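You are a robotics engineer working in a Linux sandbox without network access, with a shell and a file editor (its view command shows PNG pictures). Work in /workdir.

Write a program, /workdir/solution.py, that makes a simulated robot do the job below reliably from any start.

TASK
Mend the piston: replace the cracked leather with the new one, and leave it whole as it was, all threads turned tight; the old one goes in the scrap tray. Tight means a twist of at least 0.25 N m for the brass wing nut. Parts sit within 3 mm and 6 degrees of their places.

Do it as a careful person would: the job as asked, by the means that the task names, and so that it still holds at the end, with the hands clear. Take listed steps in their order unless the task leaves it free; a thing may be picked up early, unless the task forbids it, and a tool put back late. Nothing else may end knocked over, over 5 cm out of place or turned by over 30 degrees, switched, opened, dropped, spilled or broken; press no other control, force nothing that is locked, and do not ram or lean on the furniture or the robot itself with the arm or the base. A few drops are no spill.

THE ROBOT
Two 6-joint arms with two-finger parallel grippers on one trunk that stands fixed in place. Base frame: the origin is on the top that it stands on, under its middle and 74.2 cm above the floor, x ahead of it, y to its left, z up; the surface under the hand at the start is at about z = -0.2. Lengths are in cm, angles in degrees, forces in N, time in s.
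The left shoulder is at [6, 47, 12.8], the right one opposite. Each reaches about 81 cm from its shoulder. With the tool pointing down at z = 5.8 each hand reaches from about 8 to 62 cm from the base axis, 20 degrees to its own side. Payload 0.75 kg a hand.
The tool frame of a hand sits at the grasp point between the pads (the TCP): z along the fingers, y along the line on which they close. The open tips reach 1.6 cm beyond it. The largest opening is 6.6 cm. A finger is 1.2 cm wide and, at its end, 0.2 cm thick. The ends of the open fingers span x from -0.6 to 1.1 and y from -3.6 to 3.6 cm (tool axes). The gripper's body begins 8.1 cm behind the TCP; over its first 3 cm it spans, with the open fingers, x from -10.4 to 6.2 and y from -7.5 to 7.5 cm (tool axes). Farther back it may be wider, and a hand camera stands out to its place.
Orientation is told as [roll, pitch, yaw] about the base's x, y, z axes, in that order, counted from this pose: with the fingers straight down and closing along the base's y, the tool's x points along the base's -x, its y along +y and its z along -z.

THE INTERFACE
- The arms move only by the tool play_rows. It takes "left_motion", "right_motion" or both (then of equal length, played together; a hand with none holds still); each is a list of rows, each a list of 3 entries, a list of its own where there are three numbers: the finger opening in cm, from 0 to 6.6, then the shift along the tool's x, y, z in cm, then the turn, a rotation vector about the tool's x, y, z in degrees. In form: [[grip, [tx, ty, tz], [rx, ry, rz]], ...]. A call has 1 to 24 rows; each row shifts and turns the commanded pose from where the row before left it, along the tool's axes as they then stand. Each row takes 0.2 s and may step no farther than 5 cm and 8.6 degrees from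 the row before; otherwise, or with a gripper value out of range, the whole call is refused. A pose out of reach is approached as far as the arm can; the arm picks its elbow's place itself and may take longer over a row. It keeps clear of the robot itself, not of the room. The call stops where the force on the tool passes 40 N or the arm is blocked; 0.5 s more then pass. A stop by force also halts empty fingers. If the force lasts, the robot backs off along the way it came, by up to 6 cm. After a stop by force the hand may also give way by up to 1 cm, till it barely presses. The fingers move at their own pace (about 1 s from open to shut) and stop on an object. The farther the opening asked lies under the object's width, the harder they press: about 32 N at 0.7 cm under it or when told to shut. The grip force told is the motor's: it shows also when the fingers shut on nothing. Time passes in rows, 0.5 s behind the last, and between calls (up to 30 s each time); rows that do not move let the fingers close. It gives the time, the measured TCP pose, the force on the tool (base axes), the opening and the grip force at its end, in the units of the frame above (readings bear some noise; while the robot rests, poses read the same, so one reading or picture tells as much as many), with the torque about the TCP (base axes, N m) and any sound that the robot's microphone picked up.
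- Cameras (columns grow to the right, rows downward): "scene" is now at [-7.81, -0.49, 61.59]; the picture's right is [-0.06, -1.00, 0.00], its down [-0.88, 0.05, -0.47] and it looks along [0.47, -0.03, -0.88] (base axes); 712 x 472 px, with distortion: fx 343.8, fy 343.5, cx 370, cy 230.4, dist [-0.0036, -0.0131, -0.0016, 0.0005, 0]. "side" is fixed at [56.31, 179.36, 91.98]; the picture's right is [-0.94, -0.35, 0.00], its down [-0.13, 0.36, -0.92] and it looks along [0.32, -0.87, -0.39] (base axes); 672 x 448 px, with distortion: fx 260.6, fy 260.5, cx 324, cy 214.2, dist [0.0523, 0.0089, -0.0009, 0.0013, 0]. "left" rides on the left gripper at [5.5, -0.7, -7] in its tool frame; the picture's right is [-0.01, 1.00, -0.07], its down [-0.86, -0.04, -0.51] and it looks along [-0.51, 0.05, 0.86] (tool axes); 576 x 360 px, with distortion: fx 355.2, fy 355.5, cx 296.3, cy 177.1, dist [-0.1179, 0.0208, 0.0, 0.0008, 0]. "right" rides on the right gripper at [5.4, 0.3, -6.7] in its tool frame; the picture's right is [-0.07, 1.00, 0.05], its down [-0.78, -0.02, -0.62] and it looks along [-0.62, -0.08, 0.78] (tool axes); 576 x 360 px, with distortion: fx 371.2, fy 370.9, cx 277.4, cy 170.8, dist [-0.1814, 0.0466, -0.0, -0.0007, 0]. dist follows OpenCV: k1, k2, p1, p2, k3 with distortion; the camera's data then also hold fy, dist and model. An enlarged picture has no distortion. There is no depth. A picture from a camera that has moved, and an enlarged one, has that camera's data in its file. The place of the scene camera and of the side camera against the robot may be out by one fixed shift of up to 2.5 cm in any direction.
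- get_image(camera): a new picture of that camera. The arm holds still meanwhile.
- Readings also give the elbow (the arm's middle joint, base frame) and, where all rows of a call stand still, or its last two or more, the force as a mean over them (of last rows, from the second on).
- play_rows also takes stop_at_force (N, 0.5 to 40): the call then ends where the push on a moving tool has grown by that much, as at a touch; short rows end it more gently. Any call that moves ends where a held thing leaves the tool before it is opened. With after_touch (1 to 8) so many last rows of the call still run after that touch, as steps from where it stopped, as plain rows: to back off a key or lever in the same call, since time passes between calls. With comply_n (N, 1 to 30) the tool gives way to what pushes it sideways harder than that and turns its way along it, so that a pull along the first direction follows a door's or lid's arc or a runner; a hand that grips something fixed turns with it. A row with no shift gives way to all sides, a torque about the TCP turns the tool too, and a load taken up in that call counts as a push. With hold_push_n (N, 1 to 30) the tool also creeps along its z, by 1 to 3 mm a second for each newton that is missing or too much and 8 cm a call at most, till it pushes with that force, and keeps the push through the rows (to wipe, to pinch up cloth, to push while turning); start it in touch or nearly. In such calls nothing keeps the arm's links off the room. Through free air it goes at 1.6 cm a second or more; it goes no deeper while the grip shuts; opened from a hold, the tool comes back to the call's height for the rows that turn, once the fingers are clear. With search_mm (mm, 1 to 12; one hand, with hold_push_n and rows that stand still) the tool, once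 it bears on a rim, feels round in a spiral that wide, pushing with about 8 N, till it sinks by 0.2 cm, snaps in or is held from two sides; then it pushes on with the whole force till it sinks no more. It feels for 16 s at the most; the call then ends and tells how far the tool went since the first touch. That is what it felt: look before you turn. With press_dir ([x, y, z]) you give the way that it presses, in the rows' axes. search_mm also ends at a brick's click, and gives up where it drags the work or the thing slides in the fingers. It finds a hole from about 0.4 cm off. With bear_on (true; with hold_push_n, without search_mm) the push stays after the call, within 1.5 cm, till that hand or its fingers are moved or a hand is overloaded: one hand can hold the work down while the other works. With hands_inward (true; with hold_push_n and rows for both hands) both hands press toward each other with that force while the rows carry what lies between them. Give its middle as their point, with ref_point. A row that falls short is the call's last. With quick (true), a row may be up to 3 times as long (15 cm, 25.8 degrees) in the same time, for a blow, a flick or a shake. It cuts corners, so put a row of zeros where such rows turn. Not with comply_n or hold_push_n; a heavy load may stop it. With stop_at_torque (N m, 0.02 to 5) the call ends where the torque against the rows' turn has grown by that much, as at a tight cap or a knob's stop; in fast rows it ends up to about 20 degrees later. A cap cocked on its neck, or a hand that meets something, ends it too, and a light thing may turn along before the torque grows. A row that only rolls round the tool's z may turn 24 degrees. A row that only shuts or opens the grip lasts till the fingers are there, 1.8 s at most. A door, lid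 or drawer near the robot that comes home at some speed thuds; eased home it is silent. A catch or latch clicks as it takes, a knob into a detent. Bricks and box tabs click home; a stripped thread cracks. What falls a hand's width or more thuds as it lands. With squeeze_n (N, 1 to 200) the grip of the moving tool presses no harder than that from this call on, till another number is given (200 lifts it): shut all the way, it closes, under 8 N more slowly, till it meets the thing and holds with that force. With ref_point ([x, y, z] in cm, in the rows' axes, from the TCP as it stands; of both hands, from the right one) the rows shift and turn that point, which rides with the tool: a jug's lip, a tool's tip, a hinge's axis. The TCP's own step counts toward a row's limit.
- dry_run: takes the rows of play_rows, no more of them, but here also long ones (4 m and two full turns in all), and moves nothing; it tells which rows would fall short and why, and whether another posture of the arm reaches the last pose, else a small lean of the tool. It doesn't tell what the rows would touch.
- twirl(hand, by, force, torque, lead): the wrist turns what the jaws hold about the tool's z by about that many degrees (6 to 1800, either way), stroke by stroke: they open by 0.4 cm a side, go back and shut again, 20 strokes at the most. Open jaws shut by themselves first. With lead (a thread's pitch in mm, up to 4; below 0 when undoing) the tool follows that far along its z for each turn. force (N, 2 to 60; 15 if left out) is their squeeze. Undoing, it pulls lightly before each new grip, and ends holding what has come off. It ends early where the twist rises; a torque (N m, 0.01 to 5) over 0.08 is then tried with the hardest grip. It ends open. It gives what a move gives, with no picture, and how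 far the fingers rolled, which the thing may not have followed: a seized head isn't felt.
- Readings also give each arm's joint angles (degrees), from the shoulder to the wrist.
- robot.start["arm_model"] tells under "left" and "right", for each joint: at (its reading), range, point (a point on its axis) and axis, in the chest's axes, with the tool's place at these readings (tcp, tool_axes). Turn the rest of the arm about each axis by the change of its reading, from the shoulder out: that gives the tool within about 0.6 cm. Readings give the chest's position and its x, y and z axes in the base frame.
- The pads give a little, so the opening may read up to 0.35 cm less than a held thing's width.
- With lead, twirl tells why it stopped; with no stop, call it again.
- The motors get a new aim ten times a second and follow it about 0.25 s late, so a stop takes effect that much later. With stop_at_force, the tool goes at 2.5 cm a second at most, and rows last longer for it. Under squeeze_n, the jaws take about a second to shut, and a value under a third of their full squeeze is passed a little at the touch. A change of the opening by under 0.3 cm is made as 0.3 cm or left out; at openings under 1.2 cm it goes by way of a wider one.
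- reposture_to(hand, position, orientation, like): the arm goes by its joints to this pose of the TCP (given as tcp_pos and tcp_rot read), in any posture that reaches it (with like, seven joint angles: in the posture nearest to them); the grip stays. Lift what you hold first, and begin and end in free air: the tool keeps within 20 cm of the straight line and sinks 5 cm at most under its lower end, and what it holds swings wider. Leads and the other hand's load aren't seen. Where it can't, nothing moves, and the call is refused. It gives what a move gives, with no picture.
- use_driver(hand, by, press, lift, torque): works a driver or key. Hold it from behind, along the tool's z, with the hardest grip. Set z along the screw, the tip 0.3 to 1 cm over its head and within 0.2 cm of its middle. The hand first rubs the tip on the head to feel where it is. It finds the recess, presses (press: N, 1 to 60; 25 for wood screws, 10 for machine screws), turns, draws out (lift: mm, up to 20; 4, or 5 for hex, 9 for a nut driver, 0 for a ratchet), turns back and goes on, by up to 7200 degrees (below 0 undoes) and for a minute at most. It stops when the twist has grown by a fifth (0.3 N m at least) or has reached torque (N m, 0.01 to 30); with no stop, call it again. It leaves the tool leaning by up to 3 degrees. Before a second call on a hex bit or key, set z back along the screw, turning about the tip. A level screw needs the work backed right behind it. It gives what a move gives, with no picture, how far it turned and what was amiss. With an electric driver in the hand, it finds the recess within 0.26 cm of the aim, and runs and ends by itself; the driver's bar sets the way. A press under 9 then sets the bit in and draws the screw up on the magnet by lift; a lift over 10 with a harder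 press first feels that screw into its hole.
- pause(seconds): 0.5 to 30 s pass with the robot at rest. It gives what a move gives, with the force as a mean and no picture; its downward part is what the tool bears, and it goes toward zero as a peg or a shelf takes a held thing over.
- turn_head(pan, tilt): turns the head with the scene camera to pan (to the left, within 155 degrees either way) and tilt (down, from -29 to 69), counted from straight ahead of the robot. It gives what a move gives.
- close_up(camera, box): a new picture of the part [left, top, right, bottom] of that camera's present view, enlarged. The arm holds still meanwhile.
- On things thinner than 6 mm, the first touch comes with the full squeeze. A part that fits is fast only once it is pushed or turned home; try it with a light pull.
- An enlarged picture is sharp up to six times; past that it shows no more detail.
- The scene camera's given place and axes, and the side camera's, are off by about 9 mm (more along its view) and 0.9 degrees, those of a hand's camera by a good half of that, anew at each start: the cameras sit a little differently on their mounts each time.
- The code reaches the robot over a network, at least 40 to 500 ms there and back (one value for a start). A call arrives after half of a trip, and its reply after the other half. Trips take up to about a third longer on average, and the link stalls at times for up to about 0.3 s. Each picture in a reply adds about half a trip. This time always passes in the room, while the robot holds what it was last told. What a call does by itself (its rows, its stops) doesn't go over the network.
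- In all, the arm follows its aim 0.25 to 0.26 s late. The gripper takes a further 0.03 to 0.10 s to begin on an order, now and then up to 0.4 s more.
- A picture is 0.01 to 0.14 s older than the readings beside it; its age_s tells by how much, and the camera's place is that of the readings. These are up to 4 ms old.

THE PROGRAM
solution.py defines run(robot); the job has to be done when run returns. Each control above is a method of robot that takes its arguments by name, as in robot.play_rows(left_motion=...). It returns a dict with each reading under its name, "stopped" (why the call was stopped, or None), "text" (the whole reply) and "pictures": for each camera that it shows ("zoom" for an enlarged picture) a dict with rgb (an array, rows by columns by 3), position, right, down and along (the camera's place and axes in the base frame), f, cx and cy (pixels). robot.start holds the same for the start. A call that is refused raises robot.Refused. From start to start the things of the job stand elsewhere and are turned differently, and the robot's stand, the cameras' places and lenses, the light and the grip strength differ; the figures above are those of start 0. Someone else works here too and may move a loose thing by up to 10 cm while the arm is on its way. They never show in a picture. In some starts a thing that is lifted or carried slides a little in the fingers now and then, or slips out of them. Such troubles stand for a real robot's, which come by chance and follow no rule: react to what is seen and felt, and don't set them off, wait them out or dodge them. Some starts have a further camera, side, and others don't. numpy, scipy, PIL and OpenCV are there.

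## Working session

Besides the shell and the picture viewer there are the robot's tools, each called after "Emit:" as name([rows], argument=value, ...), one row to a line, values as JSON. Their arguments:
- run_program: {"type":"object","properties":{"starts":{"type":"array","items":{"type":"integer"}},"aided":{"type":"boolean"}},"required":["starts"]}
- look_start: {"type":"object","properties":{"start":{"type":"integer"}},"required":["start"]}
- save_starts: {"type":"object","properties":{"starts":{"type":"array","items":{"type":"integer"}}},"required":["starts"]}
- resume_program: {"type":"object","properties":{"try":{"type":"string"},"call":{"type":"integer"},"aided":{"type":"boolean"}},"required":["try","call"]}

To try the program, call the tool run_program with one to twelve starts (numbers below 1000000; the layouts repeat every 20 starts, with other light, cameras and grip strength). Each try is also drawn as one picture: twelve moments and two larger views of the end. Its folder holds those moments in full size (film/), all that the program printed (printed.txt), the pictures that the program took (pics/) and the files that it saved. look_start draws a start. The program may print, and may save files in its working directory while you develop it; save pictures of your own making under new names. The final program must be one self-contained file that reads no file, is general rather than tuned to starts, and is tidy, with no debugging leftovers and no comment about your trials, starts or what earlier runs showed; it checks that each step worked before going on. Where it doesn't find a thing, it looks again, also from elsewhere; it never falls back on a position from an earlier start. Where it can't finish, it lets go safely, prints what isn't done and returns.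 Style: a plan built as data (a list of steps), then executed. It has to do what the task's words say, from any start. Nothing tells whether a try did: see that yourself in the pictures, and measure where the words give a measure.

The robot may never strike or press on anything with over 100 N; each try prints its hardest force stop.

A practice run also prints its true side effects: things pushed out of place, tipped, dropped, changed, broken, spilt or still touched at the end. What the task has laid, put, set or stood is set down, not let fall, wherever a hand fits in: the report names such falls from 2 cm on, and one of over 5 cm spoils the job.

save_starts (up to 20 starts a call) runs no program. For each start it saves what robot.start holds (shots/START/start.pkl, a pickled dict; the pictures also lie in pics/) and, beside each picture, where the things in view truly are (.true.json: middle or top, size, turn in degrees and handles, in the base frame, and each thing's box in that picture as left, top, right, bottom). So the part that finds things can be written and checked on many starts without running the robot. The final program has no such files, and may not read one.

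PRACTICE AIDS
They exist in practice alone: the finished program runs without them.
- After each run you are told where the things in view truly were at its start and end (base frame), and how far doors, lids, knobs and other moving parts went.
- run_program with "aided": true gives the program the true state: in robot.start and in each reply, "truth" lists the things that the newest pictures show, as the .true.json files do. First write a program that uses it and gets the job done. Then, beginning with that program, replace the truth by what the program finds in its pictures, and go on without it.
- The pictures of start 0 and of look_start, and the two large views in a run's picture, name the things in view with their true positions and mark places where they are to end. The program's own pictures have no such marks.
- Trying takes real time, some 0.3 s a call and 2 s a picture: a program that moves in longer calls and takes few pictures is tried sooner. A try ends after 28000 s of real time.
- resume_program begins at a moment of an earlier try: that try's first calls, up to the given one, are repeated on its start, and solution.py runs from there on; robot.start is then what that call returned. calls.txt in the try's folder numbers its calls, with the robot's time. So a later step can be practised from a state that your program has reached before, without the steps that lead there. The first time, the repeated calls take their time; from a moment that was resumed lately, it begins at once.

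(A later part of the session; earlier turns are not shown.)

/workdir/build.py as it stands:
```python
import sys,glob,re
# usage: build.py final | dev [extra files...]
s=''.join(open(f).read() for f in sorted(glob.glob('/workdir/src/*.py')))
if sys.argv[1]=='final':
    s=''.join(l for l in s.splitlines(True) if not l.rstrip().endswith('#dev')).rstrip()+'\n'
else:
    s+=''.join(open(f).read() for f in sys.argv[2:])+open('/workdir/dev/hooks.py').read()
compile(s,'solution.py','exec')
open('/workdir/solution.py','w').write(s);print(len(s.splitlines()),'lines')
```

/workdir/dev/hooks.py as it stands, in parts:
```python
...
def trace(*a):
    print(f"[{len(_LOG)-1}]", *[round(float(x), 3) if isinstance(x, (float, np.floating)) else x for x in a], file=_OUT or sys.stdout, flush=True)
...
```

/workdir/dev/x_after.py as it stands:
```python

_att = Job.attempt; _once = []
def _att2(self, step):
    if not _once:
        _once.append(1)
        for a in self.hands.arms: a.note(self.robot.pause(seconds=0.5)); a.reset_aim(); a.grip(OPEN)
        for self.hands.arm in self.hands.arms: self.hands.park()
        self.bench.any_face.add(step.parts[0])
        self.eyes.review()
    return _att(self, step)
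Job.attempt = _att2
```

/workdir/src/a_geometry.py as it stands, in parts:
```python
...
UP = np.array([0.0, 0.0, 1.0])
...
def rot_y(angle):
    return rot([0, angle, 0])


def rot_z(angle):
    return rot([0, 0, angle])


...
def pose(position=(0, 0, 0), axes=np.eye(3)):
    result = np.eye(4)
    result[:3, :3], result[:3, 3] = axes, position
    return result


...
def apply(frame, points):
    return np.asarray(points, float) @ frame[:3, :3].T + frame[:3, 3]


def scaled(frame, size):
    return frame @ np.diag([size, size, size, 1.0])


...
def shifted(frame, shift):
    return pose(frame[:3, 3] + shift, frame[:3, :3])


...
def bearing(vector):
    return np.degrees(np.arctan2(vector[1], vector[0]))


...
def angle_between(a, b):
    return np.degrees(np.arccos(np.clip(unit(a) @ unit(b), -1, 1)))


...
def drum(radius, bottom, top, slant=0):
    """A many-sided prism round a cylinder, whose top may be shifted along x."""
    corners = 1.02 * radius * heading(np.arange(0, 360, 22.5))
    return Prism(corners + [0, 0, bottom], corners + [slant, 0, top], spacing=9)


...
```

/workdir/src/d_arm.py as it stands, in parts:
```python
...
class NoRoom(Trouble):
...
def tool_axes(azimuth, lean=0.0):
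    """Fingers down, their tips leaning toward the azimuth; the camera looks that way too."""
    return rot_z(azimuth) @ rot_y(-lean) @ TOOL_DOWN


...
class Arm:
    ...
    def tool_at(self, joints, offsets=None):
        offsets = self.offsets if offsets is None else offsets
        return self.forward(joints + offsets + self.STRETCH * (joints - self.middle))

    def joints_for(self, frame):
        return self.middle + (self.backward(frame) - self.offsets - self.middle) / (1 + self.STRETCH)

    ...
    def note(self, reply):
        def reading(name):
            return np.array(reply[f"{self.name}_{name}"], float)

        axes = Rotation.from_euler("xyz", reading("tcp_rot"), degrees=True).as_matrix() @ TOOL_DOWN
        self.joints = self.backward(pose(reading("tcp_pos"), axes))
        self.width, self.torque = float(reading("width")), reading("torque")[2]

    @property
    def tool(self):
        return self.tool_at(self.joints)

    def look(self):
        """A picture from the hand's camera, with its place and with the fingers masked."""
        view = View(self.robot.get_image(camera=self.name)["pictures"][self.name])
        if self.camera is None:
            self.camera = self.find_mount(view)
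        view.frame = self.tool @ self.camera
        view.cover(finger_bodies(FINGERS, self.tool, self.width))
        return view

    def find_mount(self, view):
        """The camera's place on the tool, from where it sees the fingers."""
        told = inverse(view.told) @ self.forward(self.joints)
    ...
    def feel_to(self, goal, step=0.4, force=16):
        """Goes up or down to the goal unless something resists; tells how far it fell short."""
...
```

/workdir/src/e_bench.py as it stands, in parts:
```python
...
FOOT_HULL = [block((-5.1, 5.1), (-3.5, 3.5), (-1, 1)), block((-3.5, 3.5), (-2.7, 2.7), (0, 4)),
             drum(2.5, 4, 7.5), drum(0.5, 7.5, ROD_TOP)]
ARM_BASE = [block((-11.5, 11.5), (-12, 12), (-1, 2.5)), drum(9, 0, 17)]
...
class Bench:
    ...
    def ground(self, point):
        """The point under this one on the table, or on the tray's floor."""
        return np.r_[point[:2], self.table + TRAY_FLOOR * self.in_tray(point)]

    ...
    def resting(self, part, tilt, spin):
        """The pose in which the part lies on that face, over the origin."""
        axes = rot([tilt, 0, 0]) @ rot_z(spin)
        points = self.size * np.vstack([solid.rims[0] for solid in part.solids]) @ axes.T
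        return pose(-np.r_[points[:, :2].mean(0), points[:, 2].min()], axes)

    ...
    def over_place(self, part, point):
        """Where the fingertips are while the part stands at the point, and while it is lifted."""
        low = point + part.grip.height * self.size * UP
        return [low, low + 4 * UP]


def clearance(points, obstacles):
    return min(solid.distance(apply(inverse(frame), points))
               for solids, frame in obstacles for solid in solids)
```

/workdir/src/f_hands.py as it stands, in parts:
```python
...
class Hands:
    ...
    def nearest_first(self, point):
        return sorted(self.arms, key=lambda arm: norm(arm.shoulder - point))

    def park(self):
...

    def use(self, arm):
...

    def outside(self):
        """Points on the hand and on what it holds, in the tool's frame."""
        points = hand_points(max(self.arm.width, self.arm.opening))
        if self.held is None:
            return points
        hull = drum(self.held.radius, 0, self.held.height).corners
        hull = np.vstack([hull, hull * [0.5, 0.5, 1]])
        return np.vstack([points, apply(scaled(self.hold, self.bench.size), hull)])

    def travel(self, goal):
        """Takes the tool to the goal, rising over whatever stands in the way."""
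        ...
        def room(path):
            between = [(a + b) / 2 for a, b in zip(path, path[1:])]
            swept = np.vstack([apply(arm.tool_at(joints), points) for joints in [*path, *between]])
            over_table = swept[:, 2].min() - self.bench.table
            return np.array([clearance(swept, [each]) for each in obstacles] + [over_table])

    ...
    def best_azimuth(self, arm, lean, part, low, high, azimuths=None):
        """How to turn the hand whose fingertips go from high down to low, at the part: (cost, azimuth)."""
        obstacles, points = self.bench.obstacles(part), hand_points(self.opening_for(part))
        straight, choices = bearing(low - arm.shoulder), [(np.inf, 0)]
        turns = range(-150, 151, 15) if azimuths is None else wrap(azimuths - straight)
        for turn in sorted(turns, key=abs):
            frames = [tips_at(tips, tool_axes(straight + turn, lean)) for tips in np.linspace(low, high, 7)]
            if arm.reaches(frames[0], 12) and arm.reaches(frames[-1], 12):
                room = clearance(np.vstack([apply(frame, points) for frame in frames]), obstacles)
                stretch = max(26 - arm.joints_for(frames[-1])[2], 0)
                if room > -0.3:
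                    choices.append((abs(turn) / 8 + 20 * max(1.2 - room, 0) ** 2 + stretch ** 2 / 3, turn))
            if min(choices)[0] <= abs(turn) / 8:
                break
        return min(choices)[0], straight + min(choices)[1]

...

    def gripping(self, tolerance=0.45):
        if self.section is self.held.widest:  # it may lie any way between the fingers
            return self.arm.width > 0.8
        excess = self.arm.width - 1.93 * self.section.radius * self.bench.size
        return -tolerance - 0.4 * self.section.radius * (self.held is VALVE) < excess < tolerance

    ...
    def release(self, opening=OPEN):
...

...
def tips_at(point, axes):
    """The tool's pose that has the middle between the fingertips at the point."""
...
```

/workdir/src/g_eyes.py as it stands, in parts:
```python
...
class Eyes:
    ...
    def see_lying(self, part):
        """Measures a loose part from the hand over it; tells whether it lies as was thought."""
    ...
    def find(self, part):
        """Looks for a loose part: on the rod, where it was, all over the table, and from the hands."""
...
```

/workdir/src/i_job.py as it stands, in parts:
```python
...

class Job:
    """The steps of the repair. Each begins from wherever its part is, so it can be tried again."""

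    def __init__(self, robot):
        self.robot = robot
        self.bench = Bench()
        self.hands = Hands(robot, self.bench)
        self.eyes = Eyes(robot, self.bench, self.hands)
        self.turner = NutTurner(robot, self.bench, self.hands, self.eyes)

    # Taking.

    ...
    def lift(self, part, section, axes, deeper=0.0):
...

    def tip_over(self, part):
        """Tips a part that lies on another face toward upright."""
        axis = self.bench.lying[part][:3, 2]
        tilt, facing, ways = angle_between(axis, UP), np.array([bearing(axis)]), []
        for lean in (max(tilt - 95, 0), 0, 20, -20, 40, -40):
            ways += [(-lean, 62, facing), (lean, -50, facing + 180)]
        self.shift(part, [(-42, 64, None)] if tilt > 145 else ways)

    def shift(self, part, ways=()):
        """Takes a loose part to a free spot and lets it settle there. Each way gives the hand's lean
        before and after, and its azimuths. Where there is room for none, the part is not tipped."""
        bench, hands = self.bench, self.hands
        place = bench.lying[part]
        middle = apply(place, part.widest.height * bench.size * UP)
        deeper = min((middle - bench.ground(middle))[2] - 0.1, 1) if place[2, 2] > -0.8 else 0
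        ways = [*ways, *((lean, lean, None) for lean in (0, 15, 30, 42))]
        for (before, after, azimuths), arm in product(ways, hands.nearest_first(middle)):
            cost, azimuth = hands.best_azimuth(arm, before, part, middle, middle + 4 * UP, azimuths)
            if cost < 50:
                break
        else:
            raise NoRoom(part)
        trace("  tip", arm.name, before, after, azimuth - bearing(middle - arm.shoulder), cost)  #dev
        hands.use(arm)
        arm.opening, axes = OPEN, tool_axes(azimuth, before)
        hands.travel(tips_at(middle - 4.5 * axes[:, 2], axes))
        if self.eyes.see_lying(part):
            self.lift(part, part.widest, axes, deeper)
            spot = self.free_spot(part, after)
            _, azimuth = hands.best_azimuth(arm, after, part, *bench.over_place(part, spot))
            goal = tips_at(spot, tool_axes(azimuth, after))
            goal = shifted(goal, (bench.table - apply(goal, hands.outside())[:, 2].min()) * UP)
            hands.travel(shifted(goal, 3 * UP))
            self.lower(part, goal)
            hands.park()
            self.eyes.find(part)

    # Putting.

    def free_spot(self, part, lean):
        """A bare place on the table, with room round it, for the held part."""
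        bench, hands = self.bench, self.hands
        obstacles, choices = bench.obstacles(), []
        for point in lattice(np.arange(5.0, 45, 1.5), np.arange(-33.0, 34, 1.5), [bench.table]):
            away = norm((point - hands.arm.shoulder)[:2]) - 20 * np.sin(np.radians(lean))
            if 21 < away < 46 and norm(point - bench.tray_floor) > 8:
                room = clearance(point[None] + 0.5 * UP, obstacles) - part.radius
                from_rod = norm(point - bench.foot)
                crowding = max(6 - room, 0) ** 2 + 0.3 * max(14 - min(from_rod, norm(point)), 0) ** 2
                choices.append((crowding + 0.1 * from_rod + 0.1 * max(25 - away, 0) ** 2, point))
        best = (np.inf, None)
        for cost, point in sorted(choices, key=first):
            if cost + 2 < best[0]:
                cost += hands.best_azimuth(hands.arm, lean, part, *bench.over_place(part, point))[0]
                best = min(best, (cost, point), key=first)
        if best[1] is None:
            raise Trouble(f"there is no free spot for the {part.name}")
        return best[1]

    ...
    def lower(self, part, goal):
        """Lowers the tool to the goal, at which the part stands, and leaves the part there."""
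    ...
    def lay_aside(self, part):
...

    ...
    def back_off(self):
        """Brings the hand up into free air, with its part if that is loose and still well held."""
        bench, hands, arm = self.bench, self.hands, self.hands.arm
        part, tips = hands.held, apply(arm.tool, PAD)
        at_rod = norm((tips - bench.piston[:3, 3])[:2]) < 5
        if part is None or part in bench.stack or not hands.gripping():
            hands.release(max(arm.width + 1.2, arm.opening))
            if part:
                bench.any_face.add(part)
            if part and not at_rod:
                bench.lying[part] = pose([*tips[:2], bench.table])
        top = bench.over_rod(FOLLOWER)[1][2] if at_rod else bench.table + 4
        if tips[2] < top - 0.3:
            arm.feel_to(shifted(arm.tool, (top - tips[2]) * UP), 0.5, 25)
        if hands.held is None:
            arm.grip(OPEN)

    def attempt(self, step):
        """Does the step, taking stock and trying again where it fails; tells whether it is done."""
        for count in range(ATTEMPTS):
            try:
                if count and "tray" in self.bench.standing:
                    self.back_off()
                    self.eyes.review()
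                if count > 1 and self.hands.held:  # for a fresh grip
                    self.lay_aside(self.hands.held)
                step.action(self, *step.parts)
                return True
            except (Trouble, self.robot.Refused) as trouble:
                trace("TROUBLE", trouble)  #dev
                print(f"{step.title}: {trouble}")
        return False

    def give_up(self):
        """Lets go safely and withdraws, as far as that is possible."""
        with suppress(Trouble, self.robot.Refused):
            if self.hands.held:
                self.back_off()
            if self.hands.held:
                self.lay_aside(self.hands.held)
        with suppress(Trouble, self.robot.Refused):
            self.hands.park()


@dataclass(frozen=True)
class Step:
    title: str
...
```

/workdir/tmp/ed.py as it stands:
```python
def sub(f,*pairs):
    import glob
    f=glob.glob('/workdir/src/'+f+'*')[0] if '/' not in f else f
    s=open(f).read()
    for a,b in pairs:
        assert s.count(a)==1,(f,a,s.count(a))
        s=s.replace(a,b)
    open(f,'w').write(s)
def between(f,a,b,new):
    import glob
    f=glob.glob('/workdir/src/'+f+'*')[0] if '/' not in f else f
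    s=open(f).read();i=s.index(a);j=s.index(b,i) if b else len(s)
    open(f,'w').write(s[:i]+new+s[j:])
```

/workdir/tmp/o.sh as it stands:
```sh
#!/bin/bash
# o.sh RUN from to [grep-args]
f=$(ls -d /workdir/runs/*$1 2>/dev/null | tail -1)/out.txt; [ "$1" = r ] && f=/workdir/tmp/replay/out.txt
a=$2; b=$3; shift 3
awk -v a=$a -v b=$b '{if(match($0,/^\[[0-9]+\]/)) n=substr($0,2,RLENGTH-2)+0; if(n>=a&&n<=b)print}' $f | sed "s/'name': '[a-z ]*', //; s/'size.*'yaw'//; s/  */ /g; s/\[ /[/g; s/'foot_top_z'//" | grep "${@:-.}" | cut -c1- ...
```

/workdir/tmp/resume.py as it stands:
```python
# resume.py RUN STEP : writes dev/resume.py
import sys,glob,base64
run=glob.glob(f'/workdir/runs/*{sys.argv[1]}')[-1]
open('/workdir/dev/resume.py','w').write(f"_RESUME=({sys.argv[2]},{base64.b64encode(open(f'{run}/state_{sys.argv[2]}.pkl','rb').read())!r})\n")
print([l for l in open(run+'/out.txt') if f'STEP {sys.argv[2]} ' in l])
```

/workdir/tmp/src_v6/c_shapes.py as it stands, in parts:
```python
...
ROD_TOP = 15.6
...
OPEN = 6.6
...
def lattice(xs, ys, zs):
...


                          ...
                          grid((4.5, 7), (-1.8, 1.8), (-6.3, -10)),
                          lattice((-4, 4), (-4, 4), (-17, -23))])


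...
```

View /workdir/runs/050_start95/film.png

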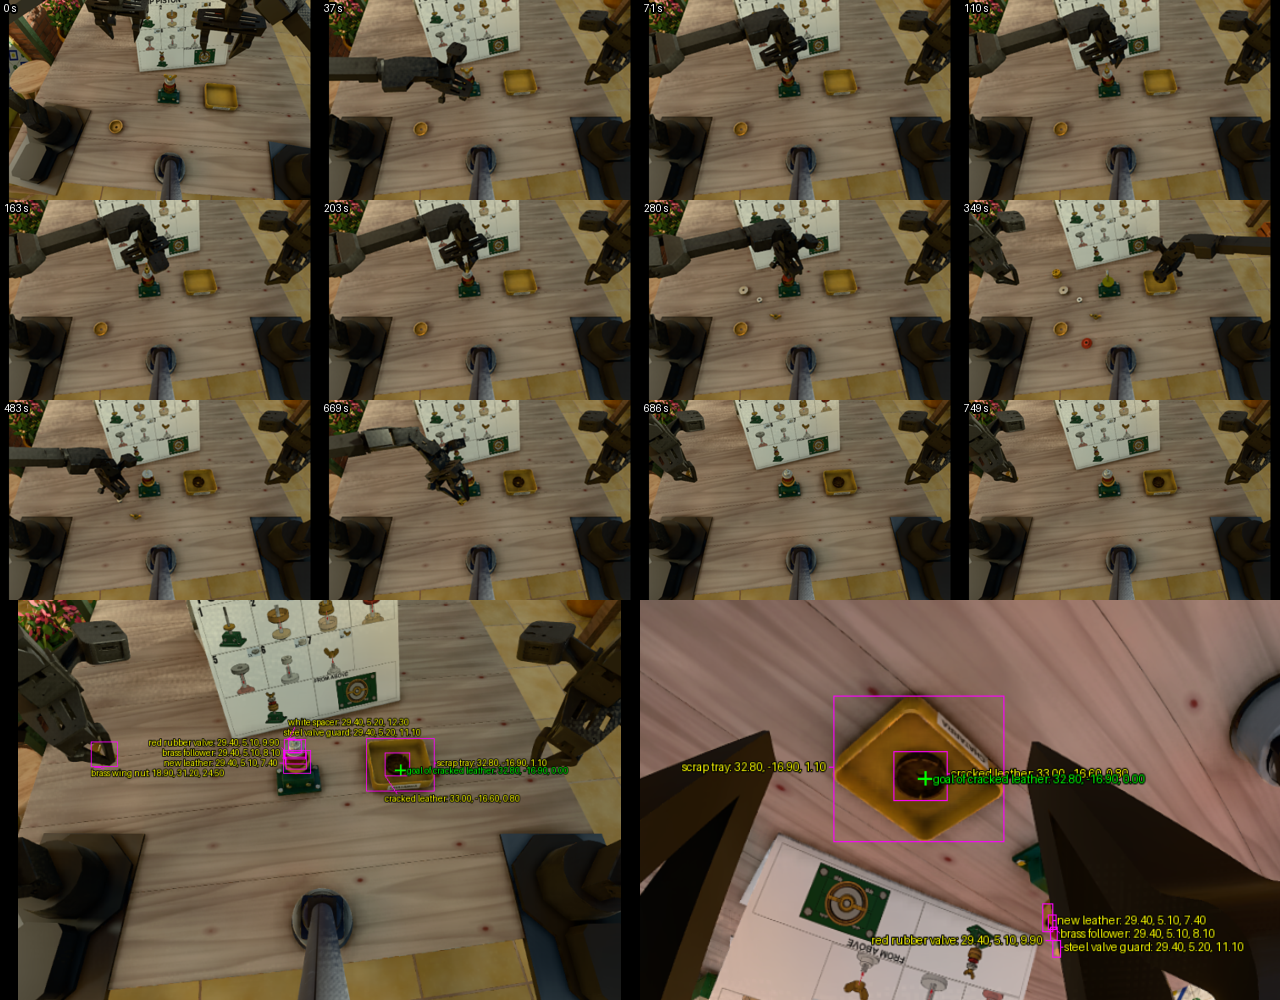

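```bash
cd /workdir/tmp && cat > e_shift2.py <<'E'
from ed import *
sub('c_', ('''                          lattice((-4, 4), (-4, 4), (-17, -23))])
''', '''                          lattice(range(-4, 5, 2), range(-4, 5, 2), range(-25, -14, 2))])
FOREARM = lattice((-3, 3), (-3, 0, 3), range(10, 32, 2))  # from the elbow on
'''),
 ('''    @property
    def turns(self):
''', '''    @property
    def points(self):
        return np.vstack([solid.rims[0] for solid in self.solids])

    @property
    def turns(self):
'''))
sub('e_', ('self.size * np.vstack([solid.rims[0] for solid in part.solids]) @ axes.T', 'self.size * part.points @ axes.T'),
 ('drum(0.5, 7.5, ROD_TOP)', 'drum(1, 7.5, ROD_TOP)'))
sub('d_', ('''    def joints_for(self, frame):
''', '''    def extent(self, joints, points):
        """Where the forearm and these points on the tool are at the joint readings."""
        upper = rot_z(joints[0]) @ rot_y(joints[1])
        elbow = pose(self.shoulder + self.lengths[0] * upper[:, 2], upper @ rot_y(joints[2]))
        return np.vstack([apply(elbow, FOREARM), apply(self.tool_at(joints), points)])

    def joints_for(self, frame):
'''))
sub('f_', ('''        hull = drum(self.held.radius, 0, self.held.height).corners
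        hull = np.vstack([hull, hull * [0.5, 0.5, 1]])
        return np.vstack([points, apply(scaled(self.hold, self.bench.size), hull)])
''', '''        return np.vstack([points, apply(scaled(self.hold, self.bench.size), self.held.points[::3])])
'''),
 ('apply(arm.tool_at(joints), points) for joints in [*path, *between]', 'arm.extent(joints, points) for joints in [*path, *between]'),
 ('''                room = clearance(np.vstack([apply(frame, points) for frame in frames]), obstacles)
                stretch = max(26 - arm.joints_for(frames[-1])[2], 0)
''', '''                path = [arm.joints_for(frame) for frame in frames]
                room = clearance(np.vstack([arm.extent(joints, points) for joints in path]), obstacles)
                stretch = max(26 - path[-1][2], 0)
'''),
 ('''    def gripping(self, tolerance=0.45):
        if self.section is self.held.widest:  # it may lie any way between the fingers
''', '''    @property
    def askew(self):
        """Whether the held part may lie any way between the fingers."""
        return self.section is self.held.widest

    def gripping(self, tolerance=0.45):
        if self.askew:
'''))
between('i_', '    def tip_over(self', '    def free_spot(self', '''    def tip_over(self, part):
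        """Tips a part that lies on another face toward upright, or else moves it to where there is room."""
        axis = self.bench.lying[part][:3, 2]
        tilt, facing = angle_between(axis, UP), np.array([bearing(axis)])
        if tilt > 145:
            self.shift(part, [(-42, 64, None)])
        else:
            forward = min(95 - tilt, 0), 62, facing
            backward = np.clip(tilt - 82, 0, 42), -50, facing + 180
            self.shift(part, [forward, backward], *([(lean, lean, facing + [180, 0])] for lean in LEANS))

    def shift(self, part, *choices):
        """Takes a loose part to a free spot, by the easiest way of the first choice that there is room for,
        or else by any grasp. A way gives the hand's lean before and after, and its azimuths."""
        bench, hands = self.bench, self.hands
        place = bench.lying[part]
        middle = apply(place, part.widest.height * bench.size * UP)
        for ways in (*choices, *([(lean, lean, None)] for lean in LEANS)):
            cost, azimuth, arm, before, after = min((
                (*hands.best_azimuth(arm, before, part, middle, middle + 4 * UP, azimuths), arm, before, after)
                for (before, after, azimuths), arm in product(ways, hands.nearest_first(middle))), key=first)
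            if cost < 50:
                break
        else:
            raise NoRoom(part)
        trace("  tip", arm.name, before, after, azimuth - bearing(middle - arm.shoulder), cost)  #dev
        hands.use(arm)
        arm.opening, axes = OPEN, tool_axes(azimuth, before)
        hands.travel(tips_at(middle - 4.5 * axes[:, 2], axes))
        if self.eyes.see_lying(part):
            deeper = min((middle - bench.ground(middle))[2] - 0.1, 1) if place[2, 2] > -0.8 else 0
            self.lift(part, part.widest, axes, deeper)
            self.let_settle(part, after)

    # Putting.

    def let_settle(self, part, lean):
        """Leaves the held part on a free spot with the hand at that lean, and looks how it comes to lie."""
        bench, hands = self.bench, self.hands
        spot = self.free_spot(part, lean)
        _, azimuth = hands.best_azimuth(hands.arm, lean, part, *bench.over_place(part, spot))
        goal = tips_at(spot, tool_axes(azimuth, lean))
        goal = shifted(goal, (bench.table - apply(goal, hands.outside())[:, 2].min()) * UP)
        hands.travel(shifted(goal, 3 * UP))
        self.lower(part, goal)
        hands.park()
        self.eyes.find(part)

''')
sub('i_', ('''

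class Job:
''', '''
# How a hand may lean to get at a part beside an obstacle.
LEANS = (0, 15, -15, 30, -30, 42)


class Job:
'''), ('''                if count > 1 and self.hands.held:  # for a fresh grip
                    self.lay_aside(self.hands.held)
''', '''                if self.hands.held and (count > 1 or self.hands.askew):  # for a fresh grip
                    self.empty_hand()
'''), ('''    def attempt(self, step):
''', '''    def empty_hand(self):
        if self.hands.held:
            self.let_settle(self.hands.held, 0 if self.hands.askew else self.hands.lean)

    def attempt(self, step):
'''), ('''        if tips[2] < top - 0.3:
            arm.feel_to(shifted(arm.tool, (top - tips[2]) * UP), 0.5, 25)
''', '''        clear = shifted(arm.tool, (top - tips[2]) * UP)
        if tips[2] < top - 0.3 and arm.feel_to(clear, 0.5, 25) > 1 and at_rod:
            hands.release()  # the part sticks on the rod
            arm.feel_to(clear, 0.5, 25)
'''))
between('i_', '    def give_up(self', '@dataclass(frozen=True)\nclass Step', '''    def give_up(self):
        """Lets go safely and withdraws, as far as that is possible."""
        letting_go = [self.back_off, self.empty_hand] if self.hands.held else []
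        for action in (*letting_go, self.hands.park):
            with suppress(Trouble, self.robot.Refused):
                action()


''')
E
python e_shift2.py; cd ..; python build.py dev dev/resume.py dev/x_after.py
```

```text
2068 lines
```

Emit:
resume_program(try="049_start95", call=264, aided=true)

```text
start 95: the program ran to its end; ended at 1344 s after 398 calls; force stops 0; side effects: none; picture: runs/051_start95/film.png
truly, at the start (base frame, cm): new leather middle [11.6, 23.3, 0.3], turned -178.0 degrees; brass follower middle [29.4, 5.1, 8.1], turned -83.0 degrees; red rubber valve middle [29.4, 5.1, 9.9], turned -83.0 degrees; steel valve guard middle [29.4, 5.1, 11.1], turned -83.0 degrees; white spacer middle [29.4, 5.1, 12.3], turned -83.0 degrees; brass wing nut middle [29.4, 5.1, 14.0], turned -83.0 degrees; cracked leather middle [29.4, 5.1, 7.4], turned -83.0 degrees; scrap tray top [32.8, -16.9, 0.0], turned -85.0 degrees; scrap tray middle [32.8, -16.9, 1.1], turned -85.0 degrees; piston leaflet middle [56.0, 3.5, 13.0], turned -73.0 degrees
truly, at the end (base frame, cm): new leather middle [29.4, 5.1, 7.4], turned -163.0 degrees; brass follower middle [29.4, 5.1, 8.1], turned -82.0 degrees; red rubber valve middle [29.4, 5.1, 9.9], turned -92.0 degrees; steel valve guard middle [29.4, 5.2, 11.1], turned -84.0 degrees; white spacer middle [29.4, 5.2, 12.3], turned -98.0 degrees; brass wing nut middle [17.0, 9.6, 0.4], turned -163.0 degrees; cracked leather middle [33.0, -16.6, 0.8], turned -101.0 degrees; scrap tray top [32.8, -16.9, 0.0], turned -85.0 degrees; scrap tray middle [32.8, -16.9, 1.1], turned -85.0 degrees
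screw the wing nut on tight: stopped in row 5 (left hand): the held thing left the tool; the commanded pose is now the measured one
screw the wing nut on tight: stopped in row 6 (left hand): the held thing left the tool; the commanded pose is now the measured one
screw the wing nut on tight: the brass wing nut does not come to lie upright and within reach
screw the wing nut on tight: the brass wing nut does not come to lie upright and within reach
screw the wing nut on tight: the brass wing nut does not come to lie upright and within reach
Not done: screw the wing nut on tight; check that the cracked leather is still in the tray; take the hands away
```

```bash
cd /workdir && bash tmp/o.sh 051_start95 0 90 | grep -E " tip |gripped|lying|TROUBLE|down|grasp|enter|NOTE" | cut -c1-120 | head -30
```

```text
[15] tip left 0 0 -119.64 15.118
[19] lying brass wing nut 0.48 [-0.06 0.17 -0.12] 1.438 tilt 123.055 124
[21] gripped brass wing nut 2.481 [-0.06 -0.31 1.98] 31.9
[24] down 0.05 [18.12 11.2 0.12] w 4.64 F [-0.8, 0.9, 3.7] T 0.04 spin 0 t 592.9
[28] tip left 0 0 -1.77 0.221
[30] lying brass wing nut 0.491 [-0.07 0.17 0.01] 1.537 tilt 124.139 124
[32] gripped brass wing nut 2.481 [-0.07 -0.36 2.02] 32.1
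[33] TROUBLE stopped in row 5 (left hand): the held thing left the tool; the commanded pose is now the measured one
[40] tip left 0 0 2.091 0.261
[42] lying brass wing nut 0.493 [-0.07 0.14 0.03] 1.536 tilt 123.835 124
[44] gripped brass wing nut 2.481 [0.03 -0.33 1.93] 31.7
[45] TROUBLE stopped in row 6 (left hand): the held thing left the tool; the commanded pose is now the measured one
[52] tip left 0 0 0.904 0.113
[54] lying brass wing nut 0.484 [-0.1 0.19 0.07] 1.59 tilt 124.231 124
[56] gripped brass wing nut 2.481 [-0. -0.43 2.04] 32.1
[59] down 0.05 [18.16 11.22 0.05] w 4.64 F [-0.5, 2.2, 2.6] T -0.01 spin 0 t 656.3
[64] tip left 0 0 0.359 0.045
[66] lying brass wing nut 0.508 [-0.06 0.16 0.01] 1.524 tilt 124.035 124
[68] gripped brass wing nut 2.481 [0.05 -0.37 1.98] 31.8
[71] down 0.08 [18.16 11.27 0.11] w 4.64 F [0.2, 1.7, 2.7] T 0.05 spin 0 t 682.9
[75] tip left 0 0 -0.703 0.088
[77] lying brass wing nut 0.535 [-0.06 0.16 0.02] 1.529 tilt 123.692 124
[79] gripped brass wing nut 2.481 [-0.03 -0.34 1.97] 32.1
[82] down 0.12 [18.19 11.25 0.16] w 4.64 F [-0.7, 2.1, 5.7] T -0.04 spin 0 t 705.0
[87] tip left 0 0 0.001 0.0
[89] lying brass wing nut 0.516 [-0.09 0.16 0.04] 1.552 tilt 124.089 124
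```

```bash
cd /workdir && wc -l src/*.py && cat src/i_job.py
```

```text
  232 src/a_geometry.py
  201 src/b_vision.py
  143 src/c_shapes.py
  251 src/d_arm.py
   98 src/e_bench.py
  195 src/f_hands.py
  339 src/g_eyes.py
  145 src/h_nut.py
  388 src/i_job.py
 1992 total
# ---------------------------------------------------------------- the job

# Where, one after another, a part is tried on the rod's tip.
ASIDE = np.vstack([np.zeros((2, 3)),
                   0.12 * heading([0.0, 180, 90, 270]),
                   0.2 * heading([45.0, 225, 135, 315])])

# How a hand may lean to get at a part beside an obstacle.
LEANS = (0, 15, -15, 30, -30, 42)


class Job:
    """The steps of the repair. Each begins from wherever its part is, so it can be tried again."""

    def __init__(self, robot):
        self.robot = robot
        self.bench = Bench()
        self.hands = Hands(robot, self.bench)
        self.eyes = Eyes(robot, self.bench, self.hands)
        self.turner = NutTurner(robot, self.bench, self.hands, self.eyes)

    # Taking.

    def take(self, part, *stations):
        """Takes the part, with a grasp that also serves at the stations."""
        if part is NUT and part in self.bench.stack:
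            self.turner.unscrew()
        elif part in self.bench.stack:
            self.take_off_rod(part, *stations)
        elif part in self.bench.lying:
            self.pick_up(part, *stations)
        elif part is not self.hands.held:
            raise Trouble(f"the {part.name} is nowhere in sight")

    def take_off_rod(self, part, *stations):
        bench, hands = self.bench, self.hands
        low, high = bench.over_rod(part)
        axes = hands.choose_grasp(part, (low, high), *stations)
        hands.travel(tips_at(high, axes))
        rod = self.eyes.see_rod(hands.arm.look())
        bench.stack.remove(part)
        hands.reach_for(part, part.grip, rod @ bench.level(part.seat), axes)
        short = hands.arm.feel_to(shifted(hands.arm.tool, norm(high - low) * rod[:3, 2]), 0.5, 25)
        hands.state("lifted", rod)  #dev
        hands.check_grip()
        if short > 0.8:
            raise Trouble(f"the {part.name} sticks on the rod")

    def pick_up(self, part, *stations):
        bench, hands = self.bench, self.hands
        for _ in range(10):
            place = bench.lying[part]
            if place[2, 2] < 0.8:
                self.tip_over(part)
                continue
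            low, high = bench.over_place(part, place[:3, 3])
            flats = bearing(place[:3, 0]) + np.array([-FLAT, FLAT, 180 - FLAT, 180 + FLAT])
            try:
                axes = hands.choose_grasp(part, (low, high), *stations, azimuths=flats if part is NUT else None)
            except NoRoom:
                self.shift(part)
                continue
            hands.travel(tips_at(high, axes))
            if self.eyes.see_lying(part):
                self.lift(part, part.grip, axes)
                return bench.any_face.discard(part)
        raise Trouble(f"the {part.name} does not come to lie upright and within reach")

    def lift(self, part, section, axes, deeper=0.0):
        hands = self.hands
        hands.reach_for(part, section, self.bench.lying[part], axes, deeper)
        del self.bench.lying[part]
        hands.arm.rise(4)
        hands.check_grip()

    def tip_over(self, part):
        """Tips a part that lies on another face toward upright, or else moves it to where there is room."""
        axis = self.bench.lying[part][:3, 2]
        tilt, facing = angle_between(axis, UP), np.array([bearing(axis)])
        if tilt > 145:
            self.shift(part, [(-42, 64, None)])
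        else:
            forward = min(95 - tilt, 0), 62, facing
            backward = np.clip(tilt - 82, 0, 42), -50, facing + 180
            self.shift(part, [forward, backward], *([(lean, lean, facing + [180, 0])] for lean in LEANS))

    def shift(self, part, *choices):
        """Takes a loose part to a free spot, by the easiest way of the first choice that there is room for,
        or else by any grasp. A way gives the hand's lean before and after, and its azimuths."""
        bench, hands = self.bench, self.hands
        place = bench.lying[part]
        middle = apply(place, part.widest.height * bench.size * UP)
        for ways in (*choices, *([(lean, lean, None)] for lean in LEANS)):
            cost, azimuth, arm, before, after = min((
                (*hands.best_azimuth(arm, before, part, middle, middle + 4 * UP, azimuths), arm, before, after)
                for (before, after, azimuths), arm in product(ways, hands.nearest_first(middle))), key=first)
            if cost < 50:
                break
        else:
            raise NoRoom(part)
        trace("  tip", arm.name, before, after, azimuth - bearing(middle - arm.shoulder), cost)  #dev
        hands.use(arm)
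        arm.opening, axes = OPEN, tool_axes(azimuth, before)
        hands.travel(tips_at(middle - 4.5 * axes[:, 2], axes))
        if self.eyes.see_lying(part):
            deeper = min((middle - bench.ground(middle))[2] - 0.1, 1) if place[2, 2] > -0.8 else 0
            self.lift(part, part.widest, axes, deeper)
            self.let_settle(part, after)

    # Putting.

    def let_settle(self, part, lean):
        """Leaves the held part on a free spot with the hand at that lean, and looks how it comes to lie."""
        bench, hands = self.bench, self.hands
        spot = self.free_spot(part, lean)
        _, azimuth = hands.best_azimuth(hands.arm, lean, part, *bench.over_place(part, spot))
        goal = tips_at(spot, tool_axes(azimuth, lean))
        goal = shifted(goal, (bench.table - apply(goal, hands.outside())[:, 2].min()) * UP)
        hands.travel(shifted(goal, 3 * UP))
        self.lower(part, goal)
        hands.park()
        self.eyes.find(part)

    def free_spot(self, part, lean):
        """A bare place on the table, with room round it, for the held part."""
        bench, hands = self.bench, self.hands
        obstacles, choices = bench.obstacles(), []
        for point in lattice(np.arange(5.0, 45, 1.5), np.arange(-33.0, 34, 1.5), [bench.table]):
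            away = norm((point - hands.arm.shoulder)[:2]) - 20 * np.sin(np.radians(lean))
            if 21 < away < 46 and norm(point - bench.tray_floor) > 8:
                room = clearance(point[None] + 0.5 * UP, obstacles) - part.radius
                from_rod = norm(point - bench.foot)
                crowding = max(6 - room, 0) ** 2 + 0.3 * max(14 - min(from_rod, norm(point)), 0) ** 2
                choices.append((crowding + 0.1 * from_rod + 0.1 * max(25 - away, 0) ** 2, point))
        best = (np.inf, None)
        for cost, point in sorted(choices, key=first):
            if cost + 2 < best[0]:
                cost += hands.best_azimuth(hands.arm, lean, part, *bench.over_place(part, point))[0]
                best = min(best, (cost, point), key=first)
        if best[1] is None:
            raise Trouble(f"there is no free spot for the {part.name}")
        return best[1]

    def hover(self, point):
        """Carries the held part over the point; gives the hand's azimuth and a picture from there."""
        hands = self.hands
        station = self.bench.over_place(hands.held, point)
        _, azimuth = hands.best_azimuth(hands.arm, hands.lean, hands.held, *station)
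        hands.travel(hands.carrying(pose(point + 4 * UP), azimuth))
        hands.check_grip()
        view = hands.arm.look()
        with suppress(Trouble):  # it can be set down by feel alone
            self.eyes.see_hold(view)
        return azimuth, view

    def peel_off(self, leather):
        """Where the leather clings to the held part, presses its edge on the table till it lies flat."""
        bench, hands = self.bench, self.hands
        spot = self.free_spot(hands.held, hands.lean)
        for tilt, force in ((14, 16), (-12, 28), (12, 36), (-12, 36)):
            azimuth, view = self.hover(spot)
            if not self.eyes.see_clinging(view, leather):
                return
            bench.stack.clear()
            bench.lying[leather] = pose(spot)
            height = 0.4 + hands.held.radius * np.sin(np.radians(abs(tilt)))
            tilted = pose(spot + height * UP, rot(tilt * heading(azimuth)))
            goal = tilted @ hands.carrying(np.eye(4), azimuth)
            hands.arm.follow(hands.arm.line(shifted(goal, 1.5 * UP)))
            hands.arm.feel_to(shifted(goal, -(force - 12) / 5 * UP), force=force)
            hands.state("peeled")  #dev
            hands.arm.rise(3)
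        raise Trouble(f"the {leather.name} clings to the {hands.held.name}")

    def set_down(self, part, point):
        azimuth, _ = self.hover(point)
        self.lower(part, self.hands.carrying(pose(point - 0.35 * UP), azimuth))
        self.eyes.see_lying(part)

    def lower(self, part, goal):
        """Lowers the tool to the goal, at which the part stands, and leaves the part there."""
        hands, arm = self.hands, self.hands.arm
        short = arm.feel_to(goal, 0.5, 12)
        hands.state(f"down {short:.2f}")  #dev
        hands.check_grip()
        if short > 1.0:
            raise Trouble(f"something is in the way of the {part.name}")
        place = arm.tool @ hands.hold
        self.bench.lying[part] = pose(place[:3, 3], rot_z(bearing(place[:3, 0])))
        hands.release(arm.width + 1.2)
        arm.rise(4)
        arm.opening = OPEN

    def thread_on(self, part, azimuth, depths):
        """Lowers the held part by these depths onto the rod's tip; where the tip misses its
        hole, it tries again a little to the side. Gives the piston's pose."""
        bench, hands, arm = self.bench, self.hands, self.hands.arm
        hands.travel(hands.carrying(bench.piston @ bench.level(ROD_TOP + 0.8), azimuth))
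        for aside in ASIDE @ rot_z(azimuth).T:
            view = arm.look()
            self.eyes.see_hold(view)
            rod = self.eyes.see_rod(view)
            on_tip = shifted(hands.carrying(rod @ bench.level(ROD_TOP), azimuth), aside)
            arm.settle(shifted(on_tip, 0.55 * UP), across=0.07, upright=0.25)
            for depth in depths:
                short = arm.feel_to(shifted(on_tip, -depth * UP), 0.2, 25)
                hands.state(f"enter {depth} {short:.2f} {((inverse(rod) @ arm.tool @ hands.hold)[:3, 3] @ rot_z(azimuth - bearing(rod[:3, 0])))[:2]}", rod)  #dev
                if short > 0.4:
                    break
            else:
                return rod
            arm.follow(arm.line(shifted(on_tip, 0.8 * UP)))
        raise Trouble(f"the {part.name} does not go onto the rod")

    def true_up(self, part, rod):
        """Turns the part on its seat to stand as it did at first, where it has rolled in the fingers."""
        arm = self.hands.arm
        support, turn = self.eyes.see_seated(arm.look(), rod, part)
        turn = wrap(turn, part.period)
        if support > FOUND and abs(turn) > 2:
            arm.follow(arm.line(rod @ pose(axes=rot_z(-turn)) @ inverse(rod) @ arm.tool), free=False)

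    # The steps.

    def clear_view(self):
        for self.hands.arm in self.hands.arms:
            self.hands.arm.look()
            self.hands.arm.reset_aim()
            self.hands.park()

    def find_piston(self):
        self.hands.park()
        self.eyes.find_piston()
        self.eyes.calibrate()
        self.hands.park()
        self.eyes.align_head()

    def find_spare(self):
        self.eyes.review()
        if NEW_LEATHER not in self.bench.lying:
            raise Trouble("the new leather is nowhere in sight")

    def lay_aside(self, part):
        if part not in self.bench.lying:
            self.take(part)
            self.set_down(part, self.free_spot(part, self.hands.lean))

    def take_out_of(self, part, leather):
        self.take(part)
        self.peel_off(leather)
        self.lay_aside(part)

    def scrap(self, part):
        if not self.in_tray(part):
            self.take(part, self.bench.over_place(part, self.bench.tray_floor))
            self.set_down(part, self.bench.tray_floor)
            if not self.in_tray(part):
                raise Trouble(f"the {part.name} is not in the tray")

    def in_tray(self, part):
        if part in self.bench.lying:
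            self.eyes.find_tray()
            self.eyes.find(part)
        return part in self.bench.lying and self.bench.in_tray(self.bench.lying[part][:3, 3])

    def mount(self, part):
        bench, hands = self.bench, self.hands
        if part in bench.stack:
            return
        self.take(part, bench.over_rod(part))
        as_it_was = bearing(bench.piston[:3, 0]) + bearing(hands.hold[1]) - 90
        _, azimuth = hands.best_azimuth(hands.arm, hands.lean, part, *bench.over_rod(part),
                                        as_it_was + np.arange(0, 360, part.period) if part.period else None)
        rod = self.thread_on(part, azimuth, (0.6, 1.2))
        seated = hands.carrying(rod @ bench.level(part.seat - 0.3), azimuth)
        clear = hands.carrying(rod @ bench.level(ROD_TOP + 1), azimuth)
        short = hands.arm.feel_to(seated, 0.5)
        hands.state(f"seated {short:.2f}", rod)  #dev
        if short > 0.8:
            raise Trouble(f"the {part.name} sticks on the rod")
        if part.period:
            self.true_up(part, rod)
        hands.release()
        hands.arm.follow(hands.arm.line(clear))
        view = hands.arm.look()
        bench.stack.append(part)
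        if self.eyes.see_seated(view, self.eyes.see_rod(view), part)[0] < SEEN:
            bench.stack.remove(part)
            raise Trouble(f"the {part.name} is not seen on its seat")

    def fasten(self, nut):
        bench, hands = self.bench, self.hands
        if nut not in bench.stack:
            self.take(nut, bench.over_rod(nut))
            azimuth = bearing(bench.foot - hands.arm.shoulder) + 90 * (hands.lean < 4)
            self.turner.catch_thread(self.thread_on(nut, azimuth, [0.6]))
        self.turner.screw_down()

    def withdraw(self):
        self.hands.park()

    # When a step fails.

    def back_off(self):
        """Brings the hand up into free air, with its part if that is loose and still well held."""
        bench, hands, arm = self.bench, self.hands, self.hands.arm
        part, tips = hands.held, apply(arm.tool, PAD)
        at_rod = norm((tips - bench.piston[:3, 3])[:2]) < 5
        if part is None or part in bench.stack or not hands.gripping():
            hands.release(max(arm.width + 1.2, arm.opening))
            if part:
                bench.any_face.add(part)
            if part and not at_rod:
                bench.lying[part] = pose([*tips[:2], bench.table])
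        top = bench.over_rod(FOLLOWER)[1][2] if at_rod else bench.table + 4
        clear = shifted(arm.tool, (top - tips[2]) * UP)
        if tips[2] < top - 0.3 and arm.feel_to(clear, 0.5, 25) > 1 and at_rod:
            hands.release()  # the part sticks on the rod
            arm.feel_to(clear, 0.5, 25)
        if hands.held is None:
            arm.grip(OPEN)

    def empty_hand(self):
        if self.hands.held:
            self.let_settle(self.hands.held, 0 if self.hands.askew else self.hands.lean)

    def attempt(self, step):
        """Does the step, taking stock and trying again where it fails; tells whether it is done."""
        for count in range(ATTEMPTS):
            try:
                if count and "tray" in self.bench.standing:
                    self.back_off()
                    self.eyes.review()
                if self.hands.held and (count > 1 or self.hands.askew):  # for a fresh grip
                    self.empty_hand()
                step.action(self, *step.parts)
                return True
            except (Trouble, self.robot.Refused) as trouble:
                trace("TROUBLE", trouble)  #dev
                print(f"{step.title}: {trouble}")
        return False

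    def give_up(self):
        """Lets go safely and withdraws, as far as that is possible."""
        letting_go = [self.back_off, self.empty_hand] if self.hands.held else []
        for action in (*letting_go, self.hands.park):
            with suppress(Trouble, self.robot.Refused):
                action()


@dataclass(frozen=True)
class Step:
    title: str
    action: object
    parts: tuple = ()


ATTEMPTS = 5
PLAN = [
    Step("clear the view", Job.clear_view),
    Step("find and measure the piston", Job.find_piston),
    Step("find the tray and the new leather", Job.find_spare),
    Step("unscrew the wing nut", Job.lay_aside, (NUT,)),
    Step("take off the spacer", Job.lay_aside, (SPACER,)),
    Step("take off the valve guard", Job.lay_aside, (GUARD,)),
    Step("take off the rubber valve", Job.lay_aside, (VALVE,)),
    Step("take off the follower", Job.take_out_of, (FOLLOWER, OLD_LEATHER)),
    Step("put the cracked leather in the tray", Job.scrap, (OLD_LEATHER,)),
    Step("put on the new leather", Job.mount, (NEW_LEATHER,)),
    Step("put on the follower", Job.mount, (FOLLOWER,)),
    Step("put on the rubber valve", Job.mount, (VALVE,)),
    Step("put on the valve guard", Job.mount, (GUARD,)),
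    Step("put on the spacer", Job.mount, (SPACER,)),
    Step("screw the wing nut on tight", Job.fasten, (NUT,)),
    Step("check that the cracked leather is still in the tray", Job.scrap, (OLD_LEATHER,)),
    Step("take the hands away", Job.withdraw),
]


def run(robot):
    job = Job(robot)
    for index, step in enumerate(PLAN):
        if step_hook(job, step.action, step.parts): continue  #dev
        if not job.attempt(step):
            job.give_up()
            print("Not done: " + "; ".join(left.title for left in PLAN[index:]))
            return
    print("The piston is mended.")
```

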